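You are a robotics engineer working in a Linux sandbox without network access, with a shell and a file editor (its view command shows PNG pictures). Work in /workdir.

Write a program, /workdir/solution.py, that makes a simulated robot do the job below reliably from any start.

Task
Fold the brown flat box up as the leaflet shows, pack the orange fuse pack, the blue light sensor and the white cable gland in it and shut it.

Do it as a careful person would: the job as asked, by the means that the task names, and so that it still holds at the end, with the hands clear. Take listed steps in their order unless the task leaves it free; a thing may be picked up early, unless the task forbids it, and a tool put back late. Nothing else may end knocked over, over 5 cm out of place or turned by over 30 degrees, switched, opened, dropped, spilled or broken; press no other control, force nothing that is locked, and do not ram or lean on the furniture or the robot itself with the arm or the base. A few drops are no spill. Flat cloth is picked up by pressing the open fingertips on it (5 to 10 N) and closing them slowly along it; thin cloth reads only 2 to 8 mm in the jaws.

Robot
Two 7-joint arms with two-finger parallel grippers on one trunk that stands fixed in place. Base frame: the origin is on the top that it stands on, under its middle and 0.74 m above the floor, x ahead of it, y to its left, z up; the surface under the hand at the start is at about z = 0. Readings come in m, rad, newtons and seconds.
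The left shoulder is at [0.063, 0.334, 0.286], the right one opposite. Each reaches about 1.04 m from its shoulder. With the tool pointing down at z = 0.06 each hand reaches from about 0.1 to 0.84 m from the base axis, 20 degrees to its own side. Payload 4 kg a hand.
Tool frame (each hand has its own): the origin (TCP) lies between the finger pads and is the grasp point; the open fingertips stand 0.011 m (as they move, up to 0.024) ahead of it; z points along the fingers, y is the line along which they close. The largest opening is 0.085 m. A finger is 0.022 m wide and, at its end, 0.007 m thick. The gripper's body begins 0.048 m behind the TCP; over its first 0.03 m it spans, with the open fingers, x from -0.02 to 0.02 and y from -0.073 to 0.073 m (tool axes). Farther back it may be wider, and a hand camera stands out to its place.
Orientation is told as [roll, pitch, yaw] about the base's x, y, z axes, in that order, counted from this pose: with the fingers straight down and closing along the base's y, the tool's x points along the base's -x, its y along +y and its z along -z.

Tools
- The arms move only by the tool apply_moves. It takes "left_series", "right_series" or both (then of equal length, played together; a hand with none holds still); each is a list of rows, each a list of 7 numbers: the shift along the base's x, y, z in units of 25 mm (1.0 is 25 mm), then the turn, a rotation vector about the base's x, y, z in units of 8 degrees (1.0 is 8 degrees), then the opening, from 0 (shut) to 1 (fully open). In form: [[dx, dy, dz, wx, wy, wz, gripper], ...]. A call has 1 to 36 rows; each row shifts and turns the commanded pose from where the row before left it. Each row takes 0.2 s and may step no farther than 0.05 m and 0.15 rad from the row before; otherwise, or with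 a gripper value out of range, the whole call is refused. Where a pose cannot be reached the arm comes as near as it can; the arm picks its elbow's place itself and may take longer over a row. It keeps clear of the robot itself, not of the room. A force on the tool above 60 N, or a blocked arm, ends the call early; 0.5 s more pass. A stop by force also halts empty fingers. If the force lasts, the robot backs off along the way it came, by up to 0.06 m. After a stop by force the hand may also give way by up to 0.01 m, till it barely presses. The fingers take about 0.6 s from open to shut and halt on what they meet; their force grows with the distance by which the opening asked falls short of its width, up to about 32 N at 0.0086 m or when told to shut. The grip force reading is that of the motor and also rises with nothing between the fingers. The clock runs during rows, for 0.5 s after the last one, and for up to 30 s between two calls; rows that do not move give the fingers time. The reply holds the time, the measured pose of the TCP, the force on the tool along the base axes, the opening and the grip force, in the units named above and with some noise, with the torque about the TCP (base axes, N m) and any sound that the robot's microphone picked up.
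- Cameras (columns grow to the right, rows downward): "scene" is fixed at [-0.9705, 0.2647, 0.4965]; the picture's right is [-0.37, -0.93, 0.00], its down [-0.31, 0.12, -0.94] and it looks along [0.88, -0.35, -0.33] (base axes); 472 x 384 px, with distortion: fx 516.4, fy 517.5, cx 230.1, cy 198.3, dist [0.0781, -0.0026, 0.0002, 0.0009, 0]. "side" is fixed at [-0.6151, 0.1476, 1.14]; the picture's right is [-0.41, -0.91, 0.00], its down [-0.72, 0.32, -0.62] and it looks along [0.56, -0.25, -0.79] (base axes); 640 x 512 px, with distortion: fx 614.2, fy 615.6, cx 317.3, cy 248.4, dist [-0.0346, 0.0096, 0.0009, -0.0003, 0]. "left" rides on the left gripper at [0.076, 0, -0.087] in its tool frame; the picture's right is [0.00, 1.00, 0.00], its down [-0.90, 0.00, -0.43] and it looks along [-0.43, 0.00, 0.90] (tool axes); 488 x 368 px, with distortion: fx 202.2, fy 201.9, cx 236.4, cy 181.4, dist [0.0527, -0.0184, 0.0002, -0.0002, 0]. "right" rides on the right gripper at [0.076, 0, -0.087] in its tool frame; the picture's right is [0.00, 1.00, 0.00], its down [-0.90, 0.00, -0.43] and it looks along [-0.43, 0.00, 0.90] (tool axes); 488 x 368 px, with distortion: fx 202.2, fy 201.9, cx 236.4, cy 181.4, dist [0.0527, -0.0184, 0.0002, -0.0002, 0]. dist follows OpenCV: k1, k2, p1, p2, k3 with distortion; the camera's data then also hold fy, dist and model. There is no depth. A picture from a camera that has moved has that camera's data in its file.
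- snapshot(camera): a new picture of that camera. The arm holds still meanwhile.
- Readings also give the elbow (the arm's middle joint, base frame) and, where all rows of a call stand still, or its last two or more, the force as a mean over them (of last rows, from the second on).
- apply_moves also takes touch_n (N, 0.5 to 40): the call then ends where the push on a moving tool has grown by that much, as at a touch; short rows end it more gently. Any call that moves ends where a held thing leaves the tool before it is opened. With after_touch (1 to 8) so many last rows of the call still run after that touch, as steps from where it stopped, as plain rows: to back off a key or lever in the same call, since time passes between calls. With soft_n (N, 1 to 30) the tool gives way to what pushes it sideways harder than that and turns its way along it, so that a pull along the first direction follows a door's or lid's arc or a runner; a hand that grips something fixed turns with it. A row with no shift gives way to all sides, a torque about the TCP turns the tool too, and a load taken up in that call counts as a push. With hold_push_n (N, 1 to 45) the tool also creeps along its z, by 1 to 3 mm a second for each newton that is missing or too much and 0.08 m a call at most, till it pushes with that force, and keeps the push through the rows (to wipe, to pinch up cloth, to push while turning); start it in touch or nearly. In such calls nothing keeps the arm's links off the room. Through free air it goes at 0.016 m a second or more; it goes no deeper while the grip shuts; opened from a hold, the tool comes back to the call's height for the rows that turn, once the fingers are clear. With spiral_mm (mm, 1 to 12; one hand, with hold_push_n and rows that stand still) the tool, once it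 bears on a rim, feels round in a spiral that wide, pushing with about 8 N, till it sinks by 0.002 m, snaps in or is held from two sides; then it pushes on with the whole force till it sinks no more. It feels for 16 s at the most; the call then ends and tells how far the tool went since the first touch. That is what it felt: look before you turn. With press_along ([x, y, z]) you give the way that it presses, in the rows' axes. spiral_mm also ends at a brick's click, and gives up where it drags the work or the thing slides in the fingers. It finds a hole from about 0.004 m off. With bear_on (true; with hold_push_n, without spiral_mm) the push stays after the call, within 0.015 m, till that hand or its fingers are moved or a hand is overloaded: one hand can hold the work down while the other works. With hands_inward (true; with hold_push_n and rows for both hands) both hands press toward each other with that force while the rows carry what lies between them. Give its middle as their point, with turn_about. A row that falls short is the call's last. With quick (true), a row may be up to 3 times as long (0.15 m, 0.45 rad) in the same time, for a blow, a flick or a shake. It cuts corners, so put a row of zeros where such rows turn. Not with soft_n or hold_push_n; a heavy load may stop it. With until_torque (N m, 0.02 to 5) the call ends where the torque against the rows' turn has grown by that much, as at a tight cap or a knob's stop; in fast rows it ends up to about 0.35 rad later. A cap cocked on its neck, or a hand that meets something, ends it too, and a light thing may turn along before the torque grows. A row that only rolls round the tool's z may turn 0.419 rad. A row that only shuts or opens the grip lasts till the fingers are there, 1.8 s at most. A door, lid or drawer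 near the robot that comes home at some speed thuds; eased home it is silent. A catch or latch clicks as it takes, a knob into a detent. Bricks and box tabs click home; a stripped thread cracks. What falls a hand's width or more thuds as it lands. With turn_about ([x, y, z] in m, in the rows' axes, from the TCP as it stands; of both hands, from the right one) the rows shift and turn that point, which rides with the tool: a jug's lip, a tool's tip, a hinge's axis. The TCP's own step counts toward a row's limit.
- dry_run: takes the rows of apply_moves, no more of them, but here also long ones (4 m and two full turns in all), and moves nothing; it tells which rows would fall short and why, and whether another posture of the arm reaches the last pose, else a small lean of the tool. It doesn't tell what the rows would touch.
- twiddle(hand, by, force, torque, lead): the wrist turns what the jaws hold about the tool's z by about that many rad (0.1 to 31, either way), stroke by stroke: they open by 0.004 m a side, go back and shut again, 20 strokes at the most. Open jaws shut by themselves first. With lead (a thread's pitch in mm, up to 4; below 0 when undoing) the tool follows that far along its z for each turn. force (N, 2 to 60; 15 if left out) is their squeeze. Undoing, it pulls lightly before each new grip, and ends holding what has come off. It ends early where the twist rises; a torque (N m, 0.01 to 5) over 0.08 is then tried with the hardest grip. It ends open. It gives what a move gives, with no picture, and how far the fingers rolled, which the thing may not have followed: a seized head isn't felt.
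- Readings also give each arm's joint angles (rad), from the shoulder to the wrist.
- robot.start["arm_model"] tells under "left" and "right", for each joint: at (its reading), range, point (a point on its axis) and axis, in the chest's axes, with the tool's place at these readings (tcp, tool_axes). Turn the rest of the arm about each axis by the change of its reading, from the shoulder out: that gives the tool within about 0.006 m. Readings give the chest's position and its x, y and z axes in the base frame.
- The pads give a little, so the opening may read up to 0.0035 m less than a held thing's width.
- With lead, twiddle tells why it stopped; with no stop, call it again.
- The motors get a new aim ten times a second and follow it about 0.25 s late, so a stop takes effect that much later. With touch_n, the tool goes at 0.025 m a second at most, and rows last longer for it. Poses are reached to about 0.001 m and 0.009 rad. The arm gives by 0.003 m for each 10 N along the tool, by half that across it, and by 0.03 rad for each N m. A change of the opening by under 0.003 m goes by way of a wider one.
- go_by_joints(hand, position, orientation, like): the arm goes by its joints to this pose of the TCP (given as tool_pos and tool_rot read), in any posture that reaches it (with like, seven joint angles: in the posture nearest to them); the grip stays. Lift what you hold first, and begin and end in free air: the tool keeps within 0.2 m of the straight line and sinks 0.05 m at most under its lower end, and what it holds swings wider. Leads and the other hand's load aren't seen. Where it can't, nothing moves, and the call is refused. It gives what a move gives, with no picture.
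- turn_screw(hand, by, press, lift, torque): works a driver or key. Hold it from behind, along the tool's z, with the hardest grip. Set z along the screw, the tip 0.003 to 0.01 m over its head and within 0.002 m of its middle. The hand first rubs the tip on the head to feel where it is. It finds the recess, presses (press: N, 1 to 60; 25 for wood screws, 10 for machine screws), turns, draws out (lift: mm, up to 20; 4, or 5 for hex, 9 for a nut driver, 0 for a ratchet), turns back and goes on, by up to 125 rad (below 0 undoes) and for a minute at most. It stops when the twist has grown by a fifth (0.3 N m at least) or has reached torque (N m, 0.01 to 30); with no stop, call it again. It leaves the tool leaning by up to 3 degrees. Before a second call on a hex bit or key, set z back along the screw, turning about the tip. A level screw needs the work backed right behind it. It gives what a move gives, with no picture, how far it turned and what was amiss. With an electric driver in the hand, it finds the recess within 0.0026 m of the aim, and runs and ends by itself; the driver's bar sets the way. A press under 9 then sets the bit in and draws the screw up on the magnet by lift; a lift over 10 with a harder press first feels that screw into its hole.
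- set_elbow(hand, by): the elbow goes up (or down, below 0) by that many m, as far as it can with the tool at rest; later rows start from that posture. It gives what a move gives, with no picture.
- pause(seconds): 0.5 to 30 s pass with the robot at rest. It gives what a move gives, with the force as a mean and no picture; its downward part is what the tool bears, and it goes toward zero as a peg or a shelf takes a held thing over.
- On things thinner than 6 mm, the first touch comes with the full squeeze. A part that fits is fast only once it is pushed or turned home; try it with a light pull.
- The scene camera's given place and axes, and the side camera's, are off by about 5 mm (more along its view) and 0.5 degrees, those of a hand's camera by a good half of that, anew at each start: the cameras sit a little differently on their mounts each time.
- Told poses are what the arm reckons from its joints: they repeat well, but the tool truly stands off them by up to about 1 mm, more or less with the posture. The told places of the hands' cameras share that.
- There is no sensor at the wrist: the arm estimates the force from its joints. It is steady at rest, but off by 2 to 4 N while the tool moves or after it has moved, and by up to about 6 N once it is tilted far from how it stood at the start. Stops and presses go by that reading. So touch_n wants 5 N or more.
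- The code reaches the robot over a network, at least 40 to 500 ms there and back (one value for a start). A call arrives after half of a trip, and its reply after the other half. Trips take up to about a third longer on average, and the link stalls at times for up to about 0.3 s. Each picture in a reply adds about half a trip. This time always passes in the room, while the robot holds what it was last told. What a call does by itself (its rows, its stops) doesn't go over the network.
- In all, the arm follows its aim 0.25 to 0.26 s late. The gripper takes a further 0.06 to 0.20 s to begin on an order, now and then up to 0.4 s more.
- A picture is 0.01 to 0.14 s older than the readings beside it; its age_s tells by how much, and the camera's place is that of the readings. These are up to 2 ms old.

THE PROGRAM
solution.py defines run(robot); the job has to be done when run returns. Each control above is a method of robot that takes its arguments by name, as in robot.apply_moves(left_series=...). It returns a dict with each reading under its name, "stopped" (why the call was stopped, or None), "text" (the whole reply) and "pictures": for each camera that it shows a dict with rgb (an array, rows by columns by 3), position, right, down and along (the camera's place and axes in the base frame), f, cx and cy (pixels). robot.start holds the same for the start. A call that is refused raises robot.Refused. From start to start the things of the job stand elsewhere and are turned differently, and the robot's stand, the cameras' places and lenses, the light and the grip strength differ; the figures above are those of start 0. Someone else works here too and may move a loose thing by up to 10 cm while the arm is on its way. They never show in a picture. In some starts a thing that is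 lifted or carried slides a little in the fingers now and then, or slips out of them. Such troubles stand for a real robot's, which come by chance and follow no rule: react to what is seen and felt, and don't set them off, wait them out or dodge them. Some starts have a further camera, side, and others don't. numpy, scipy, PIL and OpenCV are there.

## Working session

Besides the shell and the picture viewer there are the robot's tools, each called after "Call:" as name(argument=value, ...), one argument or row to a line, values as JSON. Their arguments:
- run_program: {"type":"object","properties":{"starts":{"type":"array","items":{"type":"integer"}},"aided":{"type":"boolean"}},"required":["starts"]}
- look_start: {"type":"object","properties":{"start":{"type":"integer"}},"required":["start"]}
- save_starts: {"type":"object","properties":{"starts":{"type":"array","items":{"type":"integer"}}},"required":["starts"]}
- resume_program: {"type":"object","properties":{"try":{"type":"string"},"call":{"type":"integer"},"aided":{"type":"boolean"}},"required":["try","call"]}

Start 0 reads:
clock: 0.0
left_tool_pos: [0.5384, -0.072, 0.3044]
left_tool_rot: [0.0, 0.0, 0.0]
left_wrist_force: [0.0, 0.0, 0.0]
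left_torque: [0.0, 0.0, 0.0]
left_gripper_width: 0.0852
left_grip_force: 0.0
left_joint angles: [0.705, 0.843, 0.033, 0.572, -0.026, 1.726, 2.454]
left_elbow: [0.3028, 0.13, 0.566]
right_tool_pos: [0.4426, -0.6085, 0.2889]
right_tool_rot: [0.0, 0.0, 0.0]
right_wrist_force: [0.0, 0.0, 0.0]
right_torque: [0.0, 0.0, 0.0]
right_gripper_width: 0.0852
right_grip_force: 0.0
right_joint angles: [-0.375, 0.419, 0.394, 1.408, -0.161, 1.346, -2.365]
right_elbow: [0.2189, -0.3989, 0.6691]
chest position: [-0.0, -0.0001, 0.2858]
chest axes: [[1.0, 0.0004, 0.0], [-0.0004, 1.0, 0.0], [0.0, 0.0, 1.0]]
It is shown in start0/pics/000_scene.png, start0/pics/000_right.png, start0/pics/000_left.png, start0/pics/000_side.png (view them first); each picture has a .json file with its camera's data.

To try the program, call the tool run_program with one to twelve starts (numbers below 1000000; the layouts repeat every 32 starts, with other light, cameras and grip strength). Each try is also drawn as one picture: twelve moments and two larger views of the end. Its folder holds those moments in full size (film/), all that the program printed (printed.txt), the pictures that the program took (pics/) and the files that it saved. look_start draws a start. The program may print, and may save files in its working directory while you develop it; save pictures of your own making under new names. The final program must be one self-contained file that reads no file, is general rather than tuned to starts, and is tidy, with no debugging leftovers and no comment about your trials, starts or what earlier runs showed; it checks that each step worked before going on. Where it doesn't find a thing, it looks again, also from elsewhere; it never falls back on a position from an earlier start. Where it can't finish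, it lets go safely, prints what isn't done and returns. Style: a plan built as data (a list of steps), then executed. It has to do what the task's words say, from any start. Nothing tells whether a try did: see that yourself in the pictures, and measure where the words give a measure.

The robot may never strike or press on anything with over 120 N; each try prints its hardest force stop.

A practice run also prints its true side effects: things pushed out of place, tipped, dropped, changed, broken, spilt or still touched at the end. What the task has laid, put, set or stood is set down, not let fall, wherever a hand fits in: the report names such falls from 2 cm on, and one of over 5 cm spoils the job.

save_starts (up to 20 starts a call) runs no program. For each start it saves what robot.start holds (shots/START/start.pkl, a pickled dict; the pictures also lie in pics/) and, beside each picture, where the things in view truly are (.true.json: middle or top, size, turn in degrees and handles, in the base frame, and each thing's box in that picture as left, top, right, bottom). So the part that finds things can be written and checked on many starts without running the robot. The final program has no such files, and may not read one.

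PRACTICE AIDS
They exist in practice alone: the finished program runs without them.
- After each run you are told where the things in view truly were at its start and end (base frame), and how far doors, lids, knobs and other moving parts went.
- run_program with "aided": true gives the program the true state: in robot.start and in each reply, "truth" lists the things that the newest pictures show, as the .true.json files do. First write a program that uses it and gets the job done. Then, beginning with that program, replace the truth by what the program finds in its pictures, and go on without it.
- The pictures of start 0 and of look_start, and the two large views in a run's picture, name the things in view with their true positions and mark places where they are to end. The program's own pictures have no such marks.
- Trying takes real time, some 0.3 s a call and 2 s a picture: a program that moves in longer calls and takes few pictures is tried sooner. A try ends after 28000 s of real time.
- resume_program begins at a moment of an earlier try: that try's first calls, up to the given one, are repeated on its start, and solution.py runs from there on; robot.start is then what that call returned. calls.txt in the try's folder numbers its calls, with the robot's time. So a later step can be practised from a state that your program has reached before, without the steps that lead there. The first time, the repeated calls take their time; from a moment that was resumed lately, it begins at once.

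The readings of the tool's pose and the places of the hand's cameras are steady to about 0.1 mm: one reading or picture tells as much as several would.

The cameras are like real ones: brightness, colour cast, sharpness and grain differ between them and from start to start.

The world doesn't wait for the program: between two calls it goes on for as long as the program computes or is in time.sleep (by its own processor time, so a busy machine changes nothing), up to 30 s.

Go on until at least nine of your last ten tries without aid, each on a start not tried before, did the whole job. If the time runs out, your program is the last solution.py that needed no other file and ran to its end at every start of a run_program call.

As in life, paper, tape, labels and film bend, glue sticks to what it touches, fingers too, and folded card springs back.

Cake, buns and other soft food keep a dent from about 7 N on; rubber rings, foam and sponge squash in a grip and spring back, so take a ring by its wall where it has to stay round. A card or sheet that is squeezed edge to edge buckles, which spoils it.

```bash
cd /workdir; ls -laR . | head -50; nproc; free -g; python3 -c "import cv2, scipy, numpy; print(cv2.__version__, scipy.__version__, numpy.__version__)"; cat start0/pics/*.json
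```

```text
.:
total 16
drwxr-xr-x  4 agent agent 4096 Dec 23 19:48 .
drwxr-xr-x 22 root  root  4096 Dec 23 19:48 ..
drwxr-xr-x  2 agent agent 4096 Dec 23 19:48 pics
drwxr-xr-x  3 agent agent 4096 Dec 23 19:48 start0

./pics:
total 8
drwxr-xr-x 2 agent agent 4096 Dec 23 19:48 .
drwxr-xr-x 4 agent agent 4096 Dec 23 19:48 ..

./start0:
total 12
drwxr-xr-x 3 agent agent 4096 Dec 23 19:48 .
drwxr-xr-x 4 agent agent 4096 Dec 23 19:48 ..
drwxr-xr-x 2 agent agent 4096 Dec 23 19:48 pics

./start0/pics:
total 1152
drwxr-xr-x 2 agent agent   4096 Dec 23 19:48 .
drwxr-xr-x 3 agent agent   4096 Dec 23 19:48 ..
-rw-r--r-- 1 agent agent    275 Jan  1  1970 000_left.json
-rw-r--r-- 1 agent agent 261209 Jan  1  1970 000_left.png
-rw-r--r-- 1 agent agent    275 Jan  1  1970 000_right.json
-rw-r--r-- 1 agent agent 194399 Jan  1  1970 000_right.png
-rw-r--r-- 1 agent agent    277 Jan  1  1970 000_scene.json
-rw-r--r-- 1 agent agent 246050 Jan  1  1970 000_scene.png
-rw-r--r-- 1 agent agent    274 Jan  1  1970 000_side.json
-rw-r--r-- 1 agent agent 444023 Jan  1  1970 000_side.png
2
               total        used        free      shared  buff/cache   available
Mem:               3           0           3           0           0           3
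Swap:              0           0           0
4.12.0 1.16.1 2.3.5
{"position": [0.4622, -0.0717, 0.3913], "right": [0.0004, 1.0, 0.0006], "down": [0.9026, -0.0006, 0.4303], "along": [0.4303, 0.0003, -0.9026], "f": 202.2, "cx": 236.4, "cy": 181.4, "fy": 201.9, "dist": [0.0527, -0.0184, 0.0002, -0.0002, 0], "model": "radial", "age_s": 0.041}{"position": [0.3661, -0.6084, 0.3752], "right": [0.0006, 1.0, 0.0008], "down": [0.9024, -0.0008, 0.4311], "along": [0.4311, 0.0004, -0.9024], "f": 202.2, "cx": 236.4, "cy": 181.4, "fy": 201.9, "dist": [0.0527, -0.0184, 0.0002, -0.0002, 0], "model": "radial", "age_s": 0.042}{"position": [-0.9705, 0.2647, 0.4965], "right": [-0.3717, -0.9284, 0.0], "down": [-0.306, 0.1225, -0.9441], "along": [0.8765, -0.3509, -0.3296], "f": 516.4, "cx": 230.1, "cy": 198.3, "fy": 517.5, "dist": [0.0781, -0.0026, 0.0002, 0.0009, 0], "model": "radial", "age_s": 0.071}{"position": [-0.6151, 0.1476, 1.14], "right": [-0.4067, -0.9136, 0.0], "down": [-0.7188, 0.32, -0.6172], "along": [0.5639, -0.251, -0.7868], "f": 614.2, "cx": 317.3, "cy": 248.4, "fy": 615.6, "dist": [-0.0346, 0.0096, 0.0009, -0.0003, 0], "model": "radial", "age_s": 0.056}
```

View /workdir/start0/pics/000_scene.png

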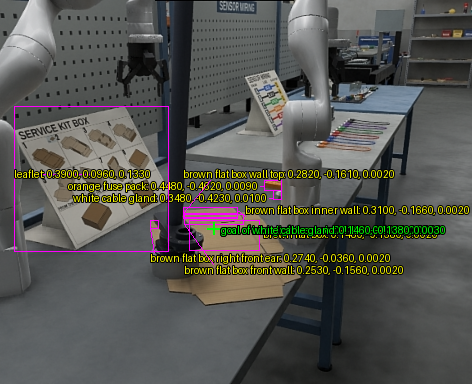

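View /workdir/start0/pics/000_side.png

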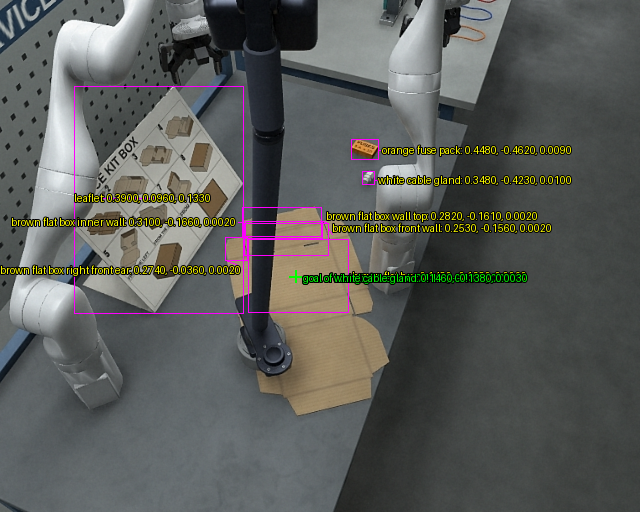

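View /workdir/start0/pics/000_left.png

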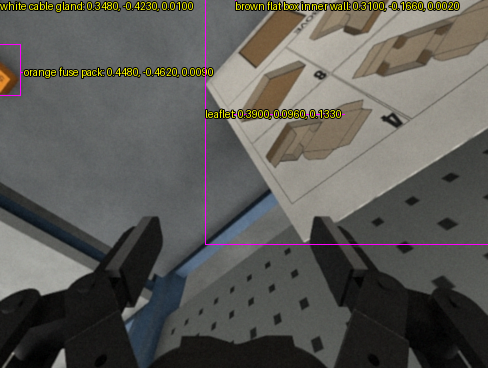

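View /workdir/start0/pics/000_right.png

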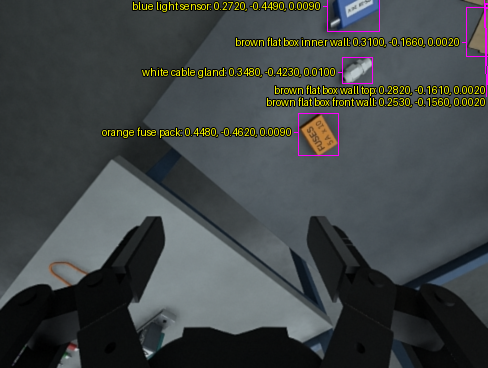

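Call:
save_starts(
  starts=[0,1,2,3,4,5,6,7,8,9,10,11,12,13,14,15],
)

```text
shots/0: start.pkl, pics/000_scene.true.json, pics/000_right.true.json, pics/000_left.true.json, pics/000_side.true.json
shots/1: start.pkl, pics/000_scene.true.json, pics/000_right.true.json, pics/000_left.true.json, pics/000_side.true.json
shots/2: start.pkl, pics/000_scene.true.json, pics/000_right.true.json, pics/000_left.true.json, pics/000_side.true.json
shots/3: start.pkl, pics/000_scene.true.json, pics/000_right.true.json, pics/000_left.true.json, pics/000_side.true.json
shots/4: start.pkl, pics/000_scene.true.json, pics/000_right.true.json, pics/000_left.true.json, pics/000_side.true.json
shots/5: start.pkl, pics/000_scene.true.json, pics/000_right.true.json, pics/000_left.true.json, pics/000_side.true.json
shots/6: start.pkl, pics/000_scene.true.json, pics/000_right.true.json, pics/000_left.true.json, pics/000_side.true.json
shots/7: start.pkl, pics/000_scene.true.json, pics/000_right.true.json, pics/000_left.true.json, pics/000_side.true.json
shots/8: start.pkl, pics/000_scene.true.json, pics/000_right.true.json, pics/000_left.true.json, pics/000_side.true.json
shots/9: start.pkl, pics/000_scene.true.json, pics/000_right.true.json, pics/000_left.true.json, pics/000_side.true.json
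shots/10: start.pkl, pics/000_scene.true.json, pics/000_right.true.json, pics/000_left.true.json, pics/000_side.true.json
shots/11: start.pkl, pics/000_scene.true.json, pics/000_right.true.json, pics/000_left.true.json, pics/000_side.true.json
shots/12: start.pkl, pics/000_scene.true.json, pics/000_right.true.json, pics/000_left.true.json, pics/000_side.true.json
shots/13: start.pkl, pics/000_scene.true.json, pics/000_right.true.json, pics/000_left.true.json, pics/000_side.true.json
shots/14: start.pkl, pics/000_scene.true.json, pics/000_right.true.json, pics/000_left.true.json, pics/000_side.true.json
shots/15: start.pkl, pics/000_scene.true.json, pics/000_right.true.json, pics/000_left.true.json, pics/000_side.true.json
```

Call:
save_starts(
  starts=[16,17,18,19,20,21,22,23,24,25,26,27,28,29,30,31],
)

```text
shots/16: start.pkl, pics/000_scene.true.json, pics/000_right.true.json, pics/000_left.true.json, pics/000_side.true.json
shots/17: start.pkl, pics/000_scene.true.json, pics/000_right.true.json, pics/000_left.true.json, pics/000_side.true.json
shots/18: start.pkl, pics/000_scene.true.json, pics/000_right.true.json, pics/000_left.true.json, pics/000_side.true.json
shots/19: start.pkl, pics/000_scene.true.json, pics/000_right.true.json, pics/000_left.true.json, pics/000_side.true.json
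shots/20: start.pkl, pics/000_scene.true.json, pics/000_right.true.json, pics/000_left.true.json, pics/000_side.true.json
shots/21: start.pkl, pics/000_scene.true.json, pics/000_right.true.json, pics/000_left.true.json, pics/000_side.true.json
shots/22: start.pkl, pics/000_scene.true.json, pics/000_right.true.json, pics/000_left.true.json, pics/000_side.true.json
shots/23: start.pkl, pics/000_scene.true.json, pics/000_right.true.json, pics/000_left.true.json, pics/000_side.true.json
shots/24: start.pkl, pics/000_scene.true.json, pics/000_right.true.json, pics/000_left.true.json, pics/000_side.true.json
shots/25: start.pkl, pics/000_scene.true.json, pics/000_right.true.json, pics/000_left.true.json, pics/000_side.true.json
shots/26: start.pkl, pics/000_scene.true.json, pics/000_right.true.json, pics/000_left.true.json, pics/000_side.true.json
shots/27: start.pkl, pics/000_scene.true.json, pics/000_right.true.json, pics/000_left.true.json, pics/000_side.true.json
shots/28: start.pkl, pics/000_scene.true.json, pics/000_right.true.json, pics/000_left.true.json, pics/000_side.true.json
shots/29: start.pkl, pics/000_scene.true.json, pics/000_right.true.json, pics/000_left.true.json, pics/000_side.true.json
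shots/30: start.pkl, pics/000_scene.true.json, pics/000_right.true.json, pics/000_left.true.json, pics/000_side.true.json
shots/31: start.pkl, pics/000_scene.true.json, pics/000_right.true.json, pics/000_left.true.json, pics/000_side.true.json
```

```bash
cd /workdir; ls shots/0/pics; for c in side scene left right; do python3 -c "
import json,sys
d=json.load(open('shots/0/pics/000_$c.true.json'))
print('$c')
for t in (d if isinstance(d,list) else d.items()): print('  ',t)
"; done; python3 -c "
import pickle
d=pickle.load(open('shots/0/start.pkl','rb'))
for k,v in d.items():
    if k=='pictures':
        for c,p in v.items(): print(c,{a:(b.shape if hasattr(b,'shape') else b) for a,b in p.items()})
    else: print(k,repr(v))
"
```

```text
000_left.json
000_left.png
000_left.true.json
000_right.json
000_right.png
000_right.true.json
000_scene.json
000_scene.png
000_scene.true.json
000_side.json
000_side.png
000_side.true.json
side
   ('time_s', 0.0)
   ('things', [{'name': 'brown flat box', 'centre': [0.148, -0.138, 0.002], 'size': [0.193, 0.163, 0.003], 'yaw': 80.0, 'tilt': 0, 'foot_top_z': [0.0, 0.003], 'box': [248, 239, 348, 312]}, {'name': 'orange fuse pack', 'centre': [0.448, -0.462, 0.009], 'size': [0.062, 0.038, 0.017], 'yaw': -142.0, 'tilt': 0, 'foot_top_z': [0.0, 0.017], 'box': [351, 139, 378, 159]}, {'name': 'brown flat box inside', 'top': [0.146, -0.138, 0.003], 'size': [0.166, 0.126], 'yaw': 80.0}, {'name': 'blue light sensor', 'centre': [0.272, -0.449, 0.009], 'size': [0.062, 0.037, 0.018], 'yaw': -65.0, 'tilt': 0, 'foot_top_z': [0.0, 0.018]}, {'name': 'white cable gland', 'centre': [0.348, -0.423, 0.01], 'size': [0.038, 0.02, 0.023], 'yaw': -54.0, 'tilt': 30, 'foot_top_z': [-0.005, 0.025], 'box': [362, 171, 374, 184]}, {'name': 'leaflet', 'centre': [0.39, 0.096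, 0.133], 'size': [0.42, 0.193, 0.265], 'yaw': -47.0, 'tilt': 0, 'foot_top_z': [0.0, 0.265], 'box': [74, 86, 243, 313]}, {'name': 'brown flat box inner wall', 'centre': [0.31, -0.166, 0.002], 'handles': [[0.327, -0.169, 0.002]], 'moves': 'turns', 'axis': [-0.17, -0.99, 0.0], 'pivot': [0.285, -0.162, 0.002], 'now': -0.0, 'shut_open': [90.0, 0.0], 'box': [242, 207, 321, 236]}, {'name': 'brown flat box right front ear', 'centre': [0.274, -0.036, 0.002], 'handles': [[0.296, -0.044, 0.002]], 'moves': 'turns', 'axis': [-0.17, -0.99, 0.0], 'pivot': [0.245, -0.031, 0.002], 'now': -0.0, 'shut_open': [90.0, 0.0], 'box': [225, 237, 247, 260]}, {'name': 'brown flat box wall top', 'centre': [0.282, -0.161, 0.002], 'moves': 'turns', 'axis': [-0.17, -0.99, 0.0], 'pivot': [0.278, -0.161, 0.002], 'now': -0.0, 'shut_open': [90.0, 0.0], 'box': [245, 221, 322, 238]}, {'name': 'brown flat box front wall', 'centre': [0.253, -0.156, 0.002], 'moves': 'turns', 'axis': [-0.17, -0.99, 0.0], 'pivot': [0.228, -0.152, 0.002], 'now': -0.0, 'shut_open': [90.0, 0.0], 'box': [244, 223, 328, 255]}])
scene
   ('time_s', 0.0)
   ('things', [{'name': 'brown flat box', 'centre': [0.148, -0.138, 0.002], 'size': [0.193, 0.163, 0.003], 'yaw': 80.0, 'tilt': 0, 'foot_top_z': [0.0, 0.003], 'box': [189, 220, 259, 250]}, {'name': 'orange fuse pack', 'centre': [0.448, -0.462, 0.009], 'size': [0.062, 0.038, 0.017], 'yaw': -142.0, 'tilt': 0, 'foot_top_z': [0.0, 0.017], 'box': [264, 180, 281, 190]}, {'name': 'brown flat box inside', 'top': [0.146, -0.138, 0.003], 'size': [0.166, 0.126], 'yaw': 80.0}, {'name': 'blue light sensor', 'centre': [0.272, -0.449, 0.009], 'size': [0.062, 0.037, 0.018], 'yaw': -65.0, 'tilt': 0, 'foot_top_z': [0.0, 0.018]}, {'name': 'white cable gland', 'centre': [0.348, -0.423, 0.01], 'size': [0.038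, 0.02, 0.023], 'yaw': -54.0, 'tilt': 30, 'foot_top_z': [-0.005, 0.025], 'box': [273, 190, 281, 199]}, {'name': 'leaflet', 'centre': [0.39, 0.096, 0.133], 'size': [0.42, 0.193, 0.265], 'yaw': -47.0, 'tilt': 0, 'foot_top_z': [0.0, 0.265], 'box': [14, 106, 168, 251]}, {'name': 'brown flat box inner wall', 'centre': [0.31, -0.166, 0.002], 'handles': [[0.327, -0.169, 0.002]], 'moves': 'turns', 'axis': [-0.17, -0.99, 0.0], 'pivot': [0.285, -0.162, 0.002], 'now': -0.0, 'shut_open': [90.0, 0.0], 'box': [183, 207, 237, 217]}, {'name': 'brown flat box right front ear', 'centre': [0.274, -0.036, 0.002], 'handles': [[0.296, -0.044, 0.002]], 'moves': 'turns', 'axis': [-0.17, -0.99, 0.0], 'pivot': [0.245, -0.031, 0.002], 'now': -0.0, 'shut_open': [90.0, 0.0], 'box': [150, 220, 158, 228]}, {'name': 'brown flat box wall top', 'centre': [0.282, -0.161, 0.002], 'moves': 'turns', 'axis': [-0.17, -0.99, 0.0], 'pivot': [0.278, -0.161, 0.002], 'now': -0.0, 'shut_open': [90.0, 0.0], 'box': [183, 213, 237, 218]}, {'name': 'brown flat box front wall', 'centre': [0.253, -0.156, 0.002], 'moves': 'turns', 'axis': [-0.17, -0.99, 0.0], 'pivot': [0.228, -0.152, 0.002], 'now': -0.0, 'shut_open': [90.0, 0.0], 'box': [184, 214, 243, 224]}])
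left
   ('time_s', 0.0)
   ('things', [{'name': 'brown flat box', 'centre': [0.148, -0.138, 0.002], 'size': [0.193, 0.163, 0.003], 'yaw': 80.0, 'tilt': 0, 'foot_top_z': [0.0, 0.003]}, {'name': 'orange fuse pack', 'centre': [0.448, -0.462, 0.009], 'size': [0.062, 0.038, 0.017], 'yaw': -142.0, 'tilt': 0, 'foot_top_z': [0.0, 0.017], 'box': [-20, 44, 20, 95]}, {'name': 'brown flat box inside', 'top': [0.146, -0.138, 0.003], 'size': [0.166, 0.126], 'yaw': 80.0}, {'name': 'blue light sensor', 'centre': [0.272, -0.449, 0.009], 'size': [0.062, 0.037, 0.018], 'yaw': -65.0, 'tilt': 0, 'foot_top_z': [0.0, 0.018]}, {'name': 'white cable gland', 'centre': [0.348, -0.423, 0.01], 'size': [0.038, 0.02, 0.023], 'yaw': -54.0, 'tilt': 30, 'foot_top_z': [-0.005, 0.025], 'box': [-17, -12, -1, 7]}, {'name': 'leaflet', 'centre': [0.39, 0.096, 0.133], 'size': [0.42, 0.193, 0.265], 'yaw': -47.0, 'tilt': 0, 'foot_top_z': [0.0, 0.265], 'box': [205, -13, 492, 244]}, {'name': 'brown flat box inner wall', 'centre': [0.31, -0.166, 0.002], 'handles': [[0.327, -0.169, 0.002]], 'moves': 'turns', 'axis': [-0.17, -0.99, 0.0], 'pivot': [0.285, -0.162, 0.002], 'now': -0.0, 'shut_open': [90.0, 0.0], 'box': [193, -13, 231, -6]}, {'name': 'brown flat box right front ear', 'centre': [0.274, -0.036, 0.002], 'handles': [[0.296, -0.044, 0.002]], 'moves': 'turns', 'axis': [-0.17, -0.99, 0.0], 'pivot': [0.245, -0.031, 0.002], 'now': -0.0, 'shut_open': [90.0, 0.0]}, {'name': 'brown flat box wall top', 'centre': [0.282, -0.161, 0.002], 'moves': 'turns', 'axis': [-0.17, -0.99, 0.0], 'pivot': [0.278, -0.161, 0.002], 'now': -0.0, 'shut_open': [90.0, 0.0]}, {'name': 'brown flat box front wall', 'centre': [0.253, -0.156, 0.002], 'moves': 'turns', 'axis': [-0.17, -0.99, 0.0], 'pivot': [0.228, -0.152, 0.002], 'now': -0.0, 'shut_open':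 [90.0, 0.0]}])
right
   ('time_s', 0.0)
   ('things', [{'name': 'brown flat box', 'centre': [0.148, -0.138, 0.002], 'size': [0.193, 0.163, 0.003], 'yaw': 80.0, 'tilt': 0, 'foot_top_z': [0.0, 0.003]}, {'name': 'orange fuse pack', 'centre': [0.448, -0.462, 0.009], 'size': [0.062, 0.038, 0.017], 'yaw': -142.0, 'tilt': 0, 'foot_top_z': [0.0, 0.017], 'box': [298, 113, 338, 155]}, {'name': 'brown flat box inside', 'top': [0.146, -0.138, 0.003], 'size': [0.166, 0.126], 'yaw': 80.0}, {'name': 'blue light sensor', 'centre': [0.272, -0.449, 0.009], 'size': [0.062, 0.037, 0.018], 'yaw': -65.0, 'tilt': 0, 'foot_top_z': [0.0, 0.018], 'box': [327, -14, 379, 31]}, {'name': 'white cable gland', 'centre': [0.348, -0.423, 0.01], 'size': [0.038, 0.02, 0.023], 'yaw': -54.0, 'tilt': 30, 'foot_top_z': [-0.005, 0.025], 'box': [342, 57, 372, 83]}, {'name': 'leaflet', 'centre': [0.39, 0.096, 0.133], 'size': [0.42, 0.193, 0.265], 'yaw': -47.0, 'tilt': 0, 'foot_top_z': [0.0, 0.265]}, {'name': 'brown flat box inner wall', 'centre': [0.31, -0.166, 0.002], 'handles': [[0.327, -0.169, 0.002]], 'moves': 'turns', 'axis': [-0.17, -0.99, 0.0], 'pivot': [0.285, -0.162, 0.002], 'now': -0.0, 'shut_open': [90.0, 0.0], 'box': [466, 7, 491, 56]}, {'name': 'brown flat box right front ear', 'centre': [0.274, -0.036, 0.002], 'handles': [[0.296, -0.044, 0.002]], 'moves': 'turns', 'axis': [-0.17, -0.99, 0.0], 'pivot': [0.245, -0.031, 0.002], 'now': -0.0, 'shut_open': [90.0, 0.0]}, {'name': 'brown flat box wall top', 'centre': [0.282, -0.161, 0.002], 'moves': 'turns', 'axis': [-0.17, -0.99, 0.0], 'pivot': [0.278, -0.161, 0.002], 'now': -0.0, 'shut_open': [90.0, 0.0], 'box': [485, 3, 490, 8]}, {'name': 'brown flat box front wall', 'centre': [0.253, -0.156, 0.002], 'moves': 'turns', 'axis': [-0.17, -0.99, 0.0], 'pivot':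 [0.228, -0.152, 0.002], 'now': -0.0, 'shut_open': [90.0, 0.0], 'box': [484, -6, 489, 4]}])
stopped None
text 'clock: 0.0\nleft_tool_pos: [0.5384, -0.072, 0.3044]\nleft_tool_rot: [0.0, 0.0, 0.0]\nleft_wrist_force: [0.0, 0.0, 0.0]\nleft_torque: [0.0, 0.0, 0.0]\nleft_gripper_width: 0.0852\nleft_grip_force: 0.0\nleft_joint angles: [0.705, 0.843, 0.033, 0.572, -0.026, 1.726, 2.454]\nleft_elbow: [0.3028, 0.13, 0.566]\nright_tool_pos: [0.4426, -0.6085, 0.2889]\nright_tool_rot: [0.0, 0.0, 0.0]\nright_wrist_force: [0.0, 0.0, 0.0]\nright_torque: [0.0, 0.0, 0.0]\nright_gripper_width: 0.0852\nright_grip_force: 0.0\nright_joint angles: [-0.375, 0.419, 0.394, 1.408, -0.161, 1.346, -2.365]\nright_elbow: [0.2189, -0.3989, 0.6691]\nchest position: [-0.0, -0.0001, 0.2858]\nchest axes: [[1.0, 0.0004, 0.0], [-0.0004, 1.0, 0.0], [0.0, 0.0, 1.0]]'
clock 0.0
left_tool_pos [0.5384, -0.072, 0.3044]
left_tool_rot [0.0, 0.0, 0.0]
left_wrist_force [0.0, 0.0, 0.0]
left_torque [0.0, 0.0, 0.0]
left_gripper_width 0.0852
left_grip_force 0.0
left_joint angles [0.705, 0.843, 0.033, 0.572, -0.026, 1.726, 2.454]
left_elbow [0.3028, 0.13, 0.566]
right_tool_pos [0.4426, -0.6085, 0.2889]
right_tool_rot [0.0, 0.0, 0.0]
right_wrist_force [0.0, 0.0, 0.0]
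right_torque [0.0, 0.0, 0.0]
right_gripper_width 0.0852
right_grip_force 0.0
right_joint angles [-0.375, 0.419, 0.394, 1.408, -0.161, 1.346, -2.365]
right_elbow [0.2189, -0.3989, 0.6691]
chest position [-0.0, -0.0001, 0.2858]
chest axes [[1.0, 0.0004, 0.0], [-0.0004, 1.0, 0.0], [0.0, 0.0, 1.0]]
scene {'position': (3,), 'right': (3,), 'down': (3,), 'along': (3,), 'f': 516.4, 'cx': 230.1, 'cy': 198.3, 'fy': 517.5, 'dist': (5,), 'model': 'radial', 'age_s': 0.071, 'rgb': (384, 472, 3)}
right {'position': (3,), 'right': (3,), 'down': (3,), 'along': (3,), 'f': 202.2, 'cx': 236.4, 'cy': 181.4, 'fy': 201.9, 'dist': (5,), 'model': 'radial', 'age_s': 0.042, 'rgb': (368, 488, 3)}
left {'position': (3,), 'right': (3,), 'down': (3,), 'along': (3,), 'f': 202.2, 'cx': 236.4, 'cy': 181.4, 'fy': 201.9, 'dist': (5,), 'model': 'radial', 'age_s': 0.041, 'rgb': (368, 488, 3)}
side {'position': (3,), 'right': (3,), 'down': (3,), 'along': (3,), 'f': 614.2, 'cx': 317.3, 'cy': 248.4, 'fy': 615.6, 'dist': (5,), 'model': 'radial', 'age_s': 0.056, 'rgb': (512, 640, 3)}
arm_model {'left': {'at': [0.70581, 0.84317, 0.03334, 0.57282, -0.02531, 1.72578, 2.45358], 'range': [[-3.05433, 3.05433], [-2.19911, 2.19911], [-3.05433, 3.05433], [0.03491, 2.53073], [-3.05433, 3.05433], [-2.04204, 2.04204], [-3.05433, 3.05433]], 'point': [[0.06, 0.33, -0.1283], [0.0635, 0.3341, 0.0], [0.1872, 0.237, 0.14], [0.3028, 0.1302, 0.2797], [0.4579, -0.0054, 0.3117], [0.5387, -0.072, 0.3281], [0.5385, -0.0721, 0.1606]], 'axis': [[0.0, 0.0, -1.0], [0.6486, 0.7611, 0.0], [0.5684, -0.4844, 0.6651], [0.6314, 0.7751, 0.0249], [0.7636, -0.627, 0.1544], [0.6346, 0.7728, -0.0002], [-0.0001, -0.0002, -1.0]], 'slides': [False, False, False, False, False, False, False], 'tcp': [0.5385, -0.0722, 0.0186], 'tool_axes': [[-1.0, -0.0005,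 0.0001], [-0.0005, 1.0, -0.0002], [-0.0001, -0.0002, -1.0]]}, 'right': {'at': [-0.37577, 0.41801, 0.39479, 1.40848, -0.16109, 1.34617, -2.36562], 'range': [[-3.05433, 3.05433], [-2.19911, 2.19911], [-3.05433, 3.05433], [0.03491, 2.53073], [-3.05433, 3.05433], [-2.04204, 2.04204], [-3.05433, 3.05433]], 'point': [[0.06, -0.33, -0.1283], [0.058, -0.335, 0.0], [0.1351, -0.3723, 0.1923], [0.2188, -0.399, 0.3836], [0.3682, -0.5366, 0.3363], [0.442, -0.6088, 0.3127], [0.4422, -0.6087, 0.1453]], 'axis': [[0.0, 0.0, 1.0], [0.367, 0.9302, 0.0], [-0.3776, 0.149, -0.9139], [0.6658, 0.7296, -0.1562], [-0.6961, 0.6827, 0.2222], [0.7003, 0.7139, 0.0002], [-0.0005, 0.0003, 1.0]], 'slides': [False, False, False, False, False, False, False], 'tcp': [0.4423, -0.6088, 0.0032], 'tool_axes': [[-1.0, -0.0003, -0.0005], [-0.0003, 1.0, -0.0003], [0.0005, -0.0003, -1.0]]}}
```

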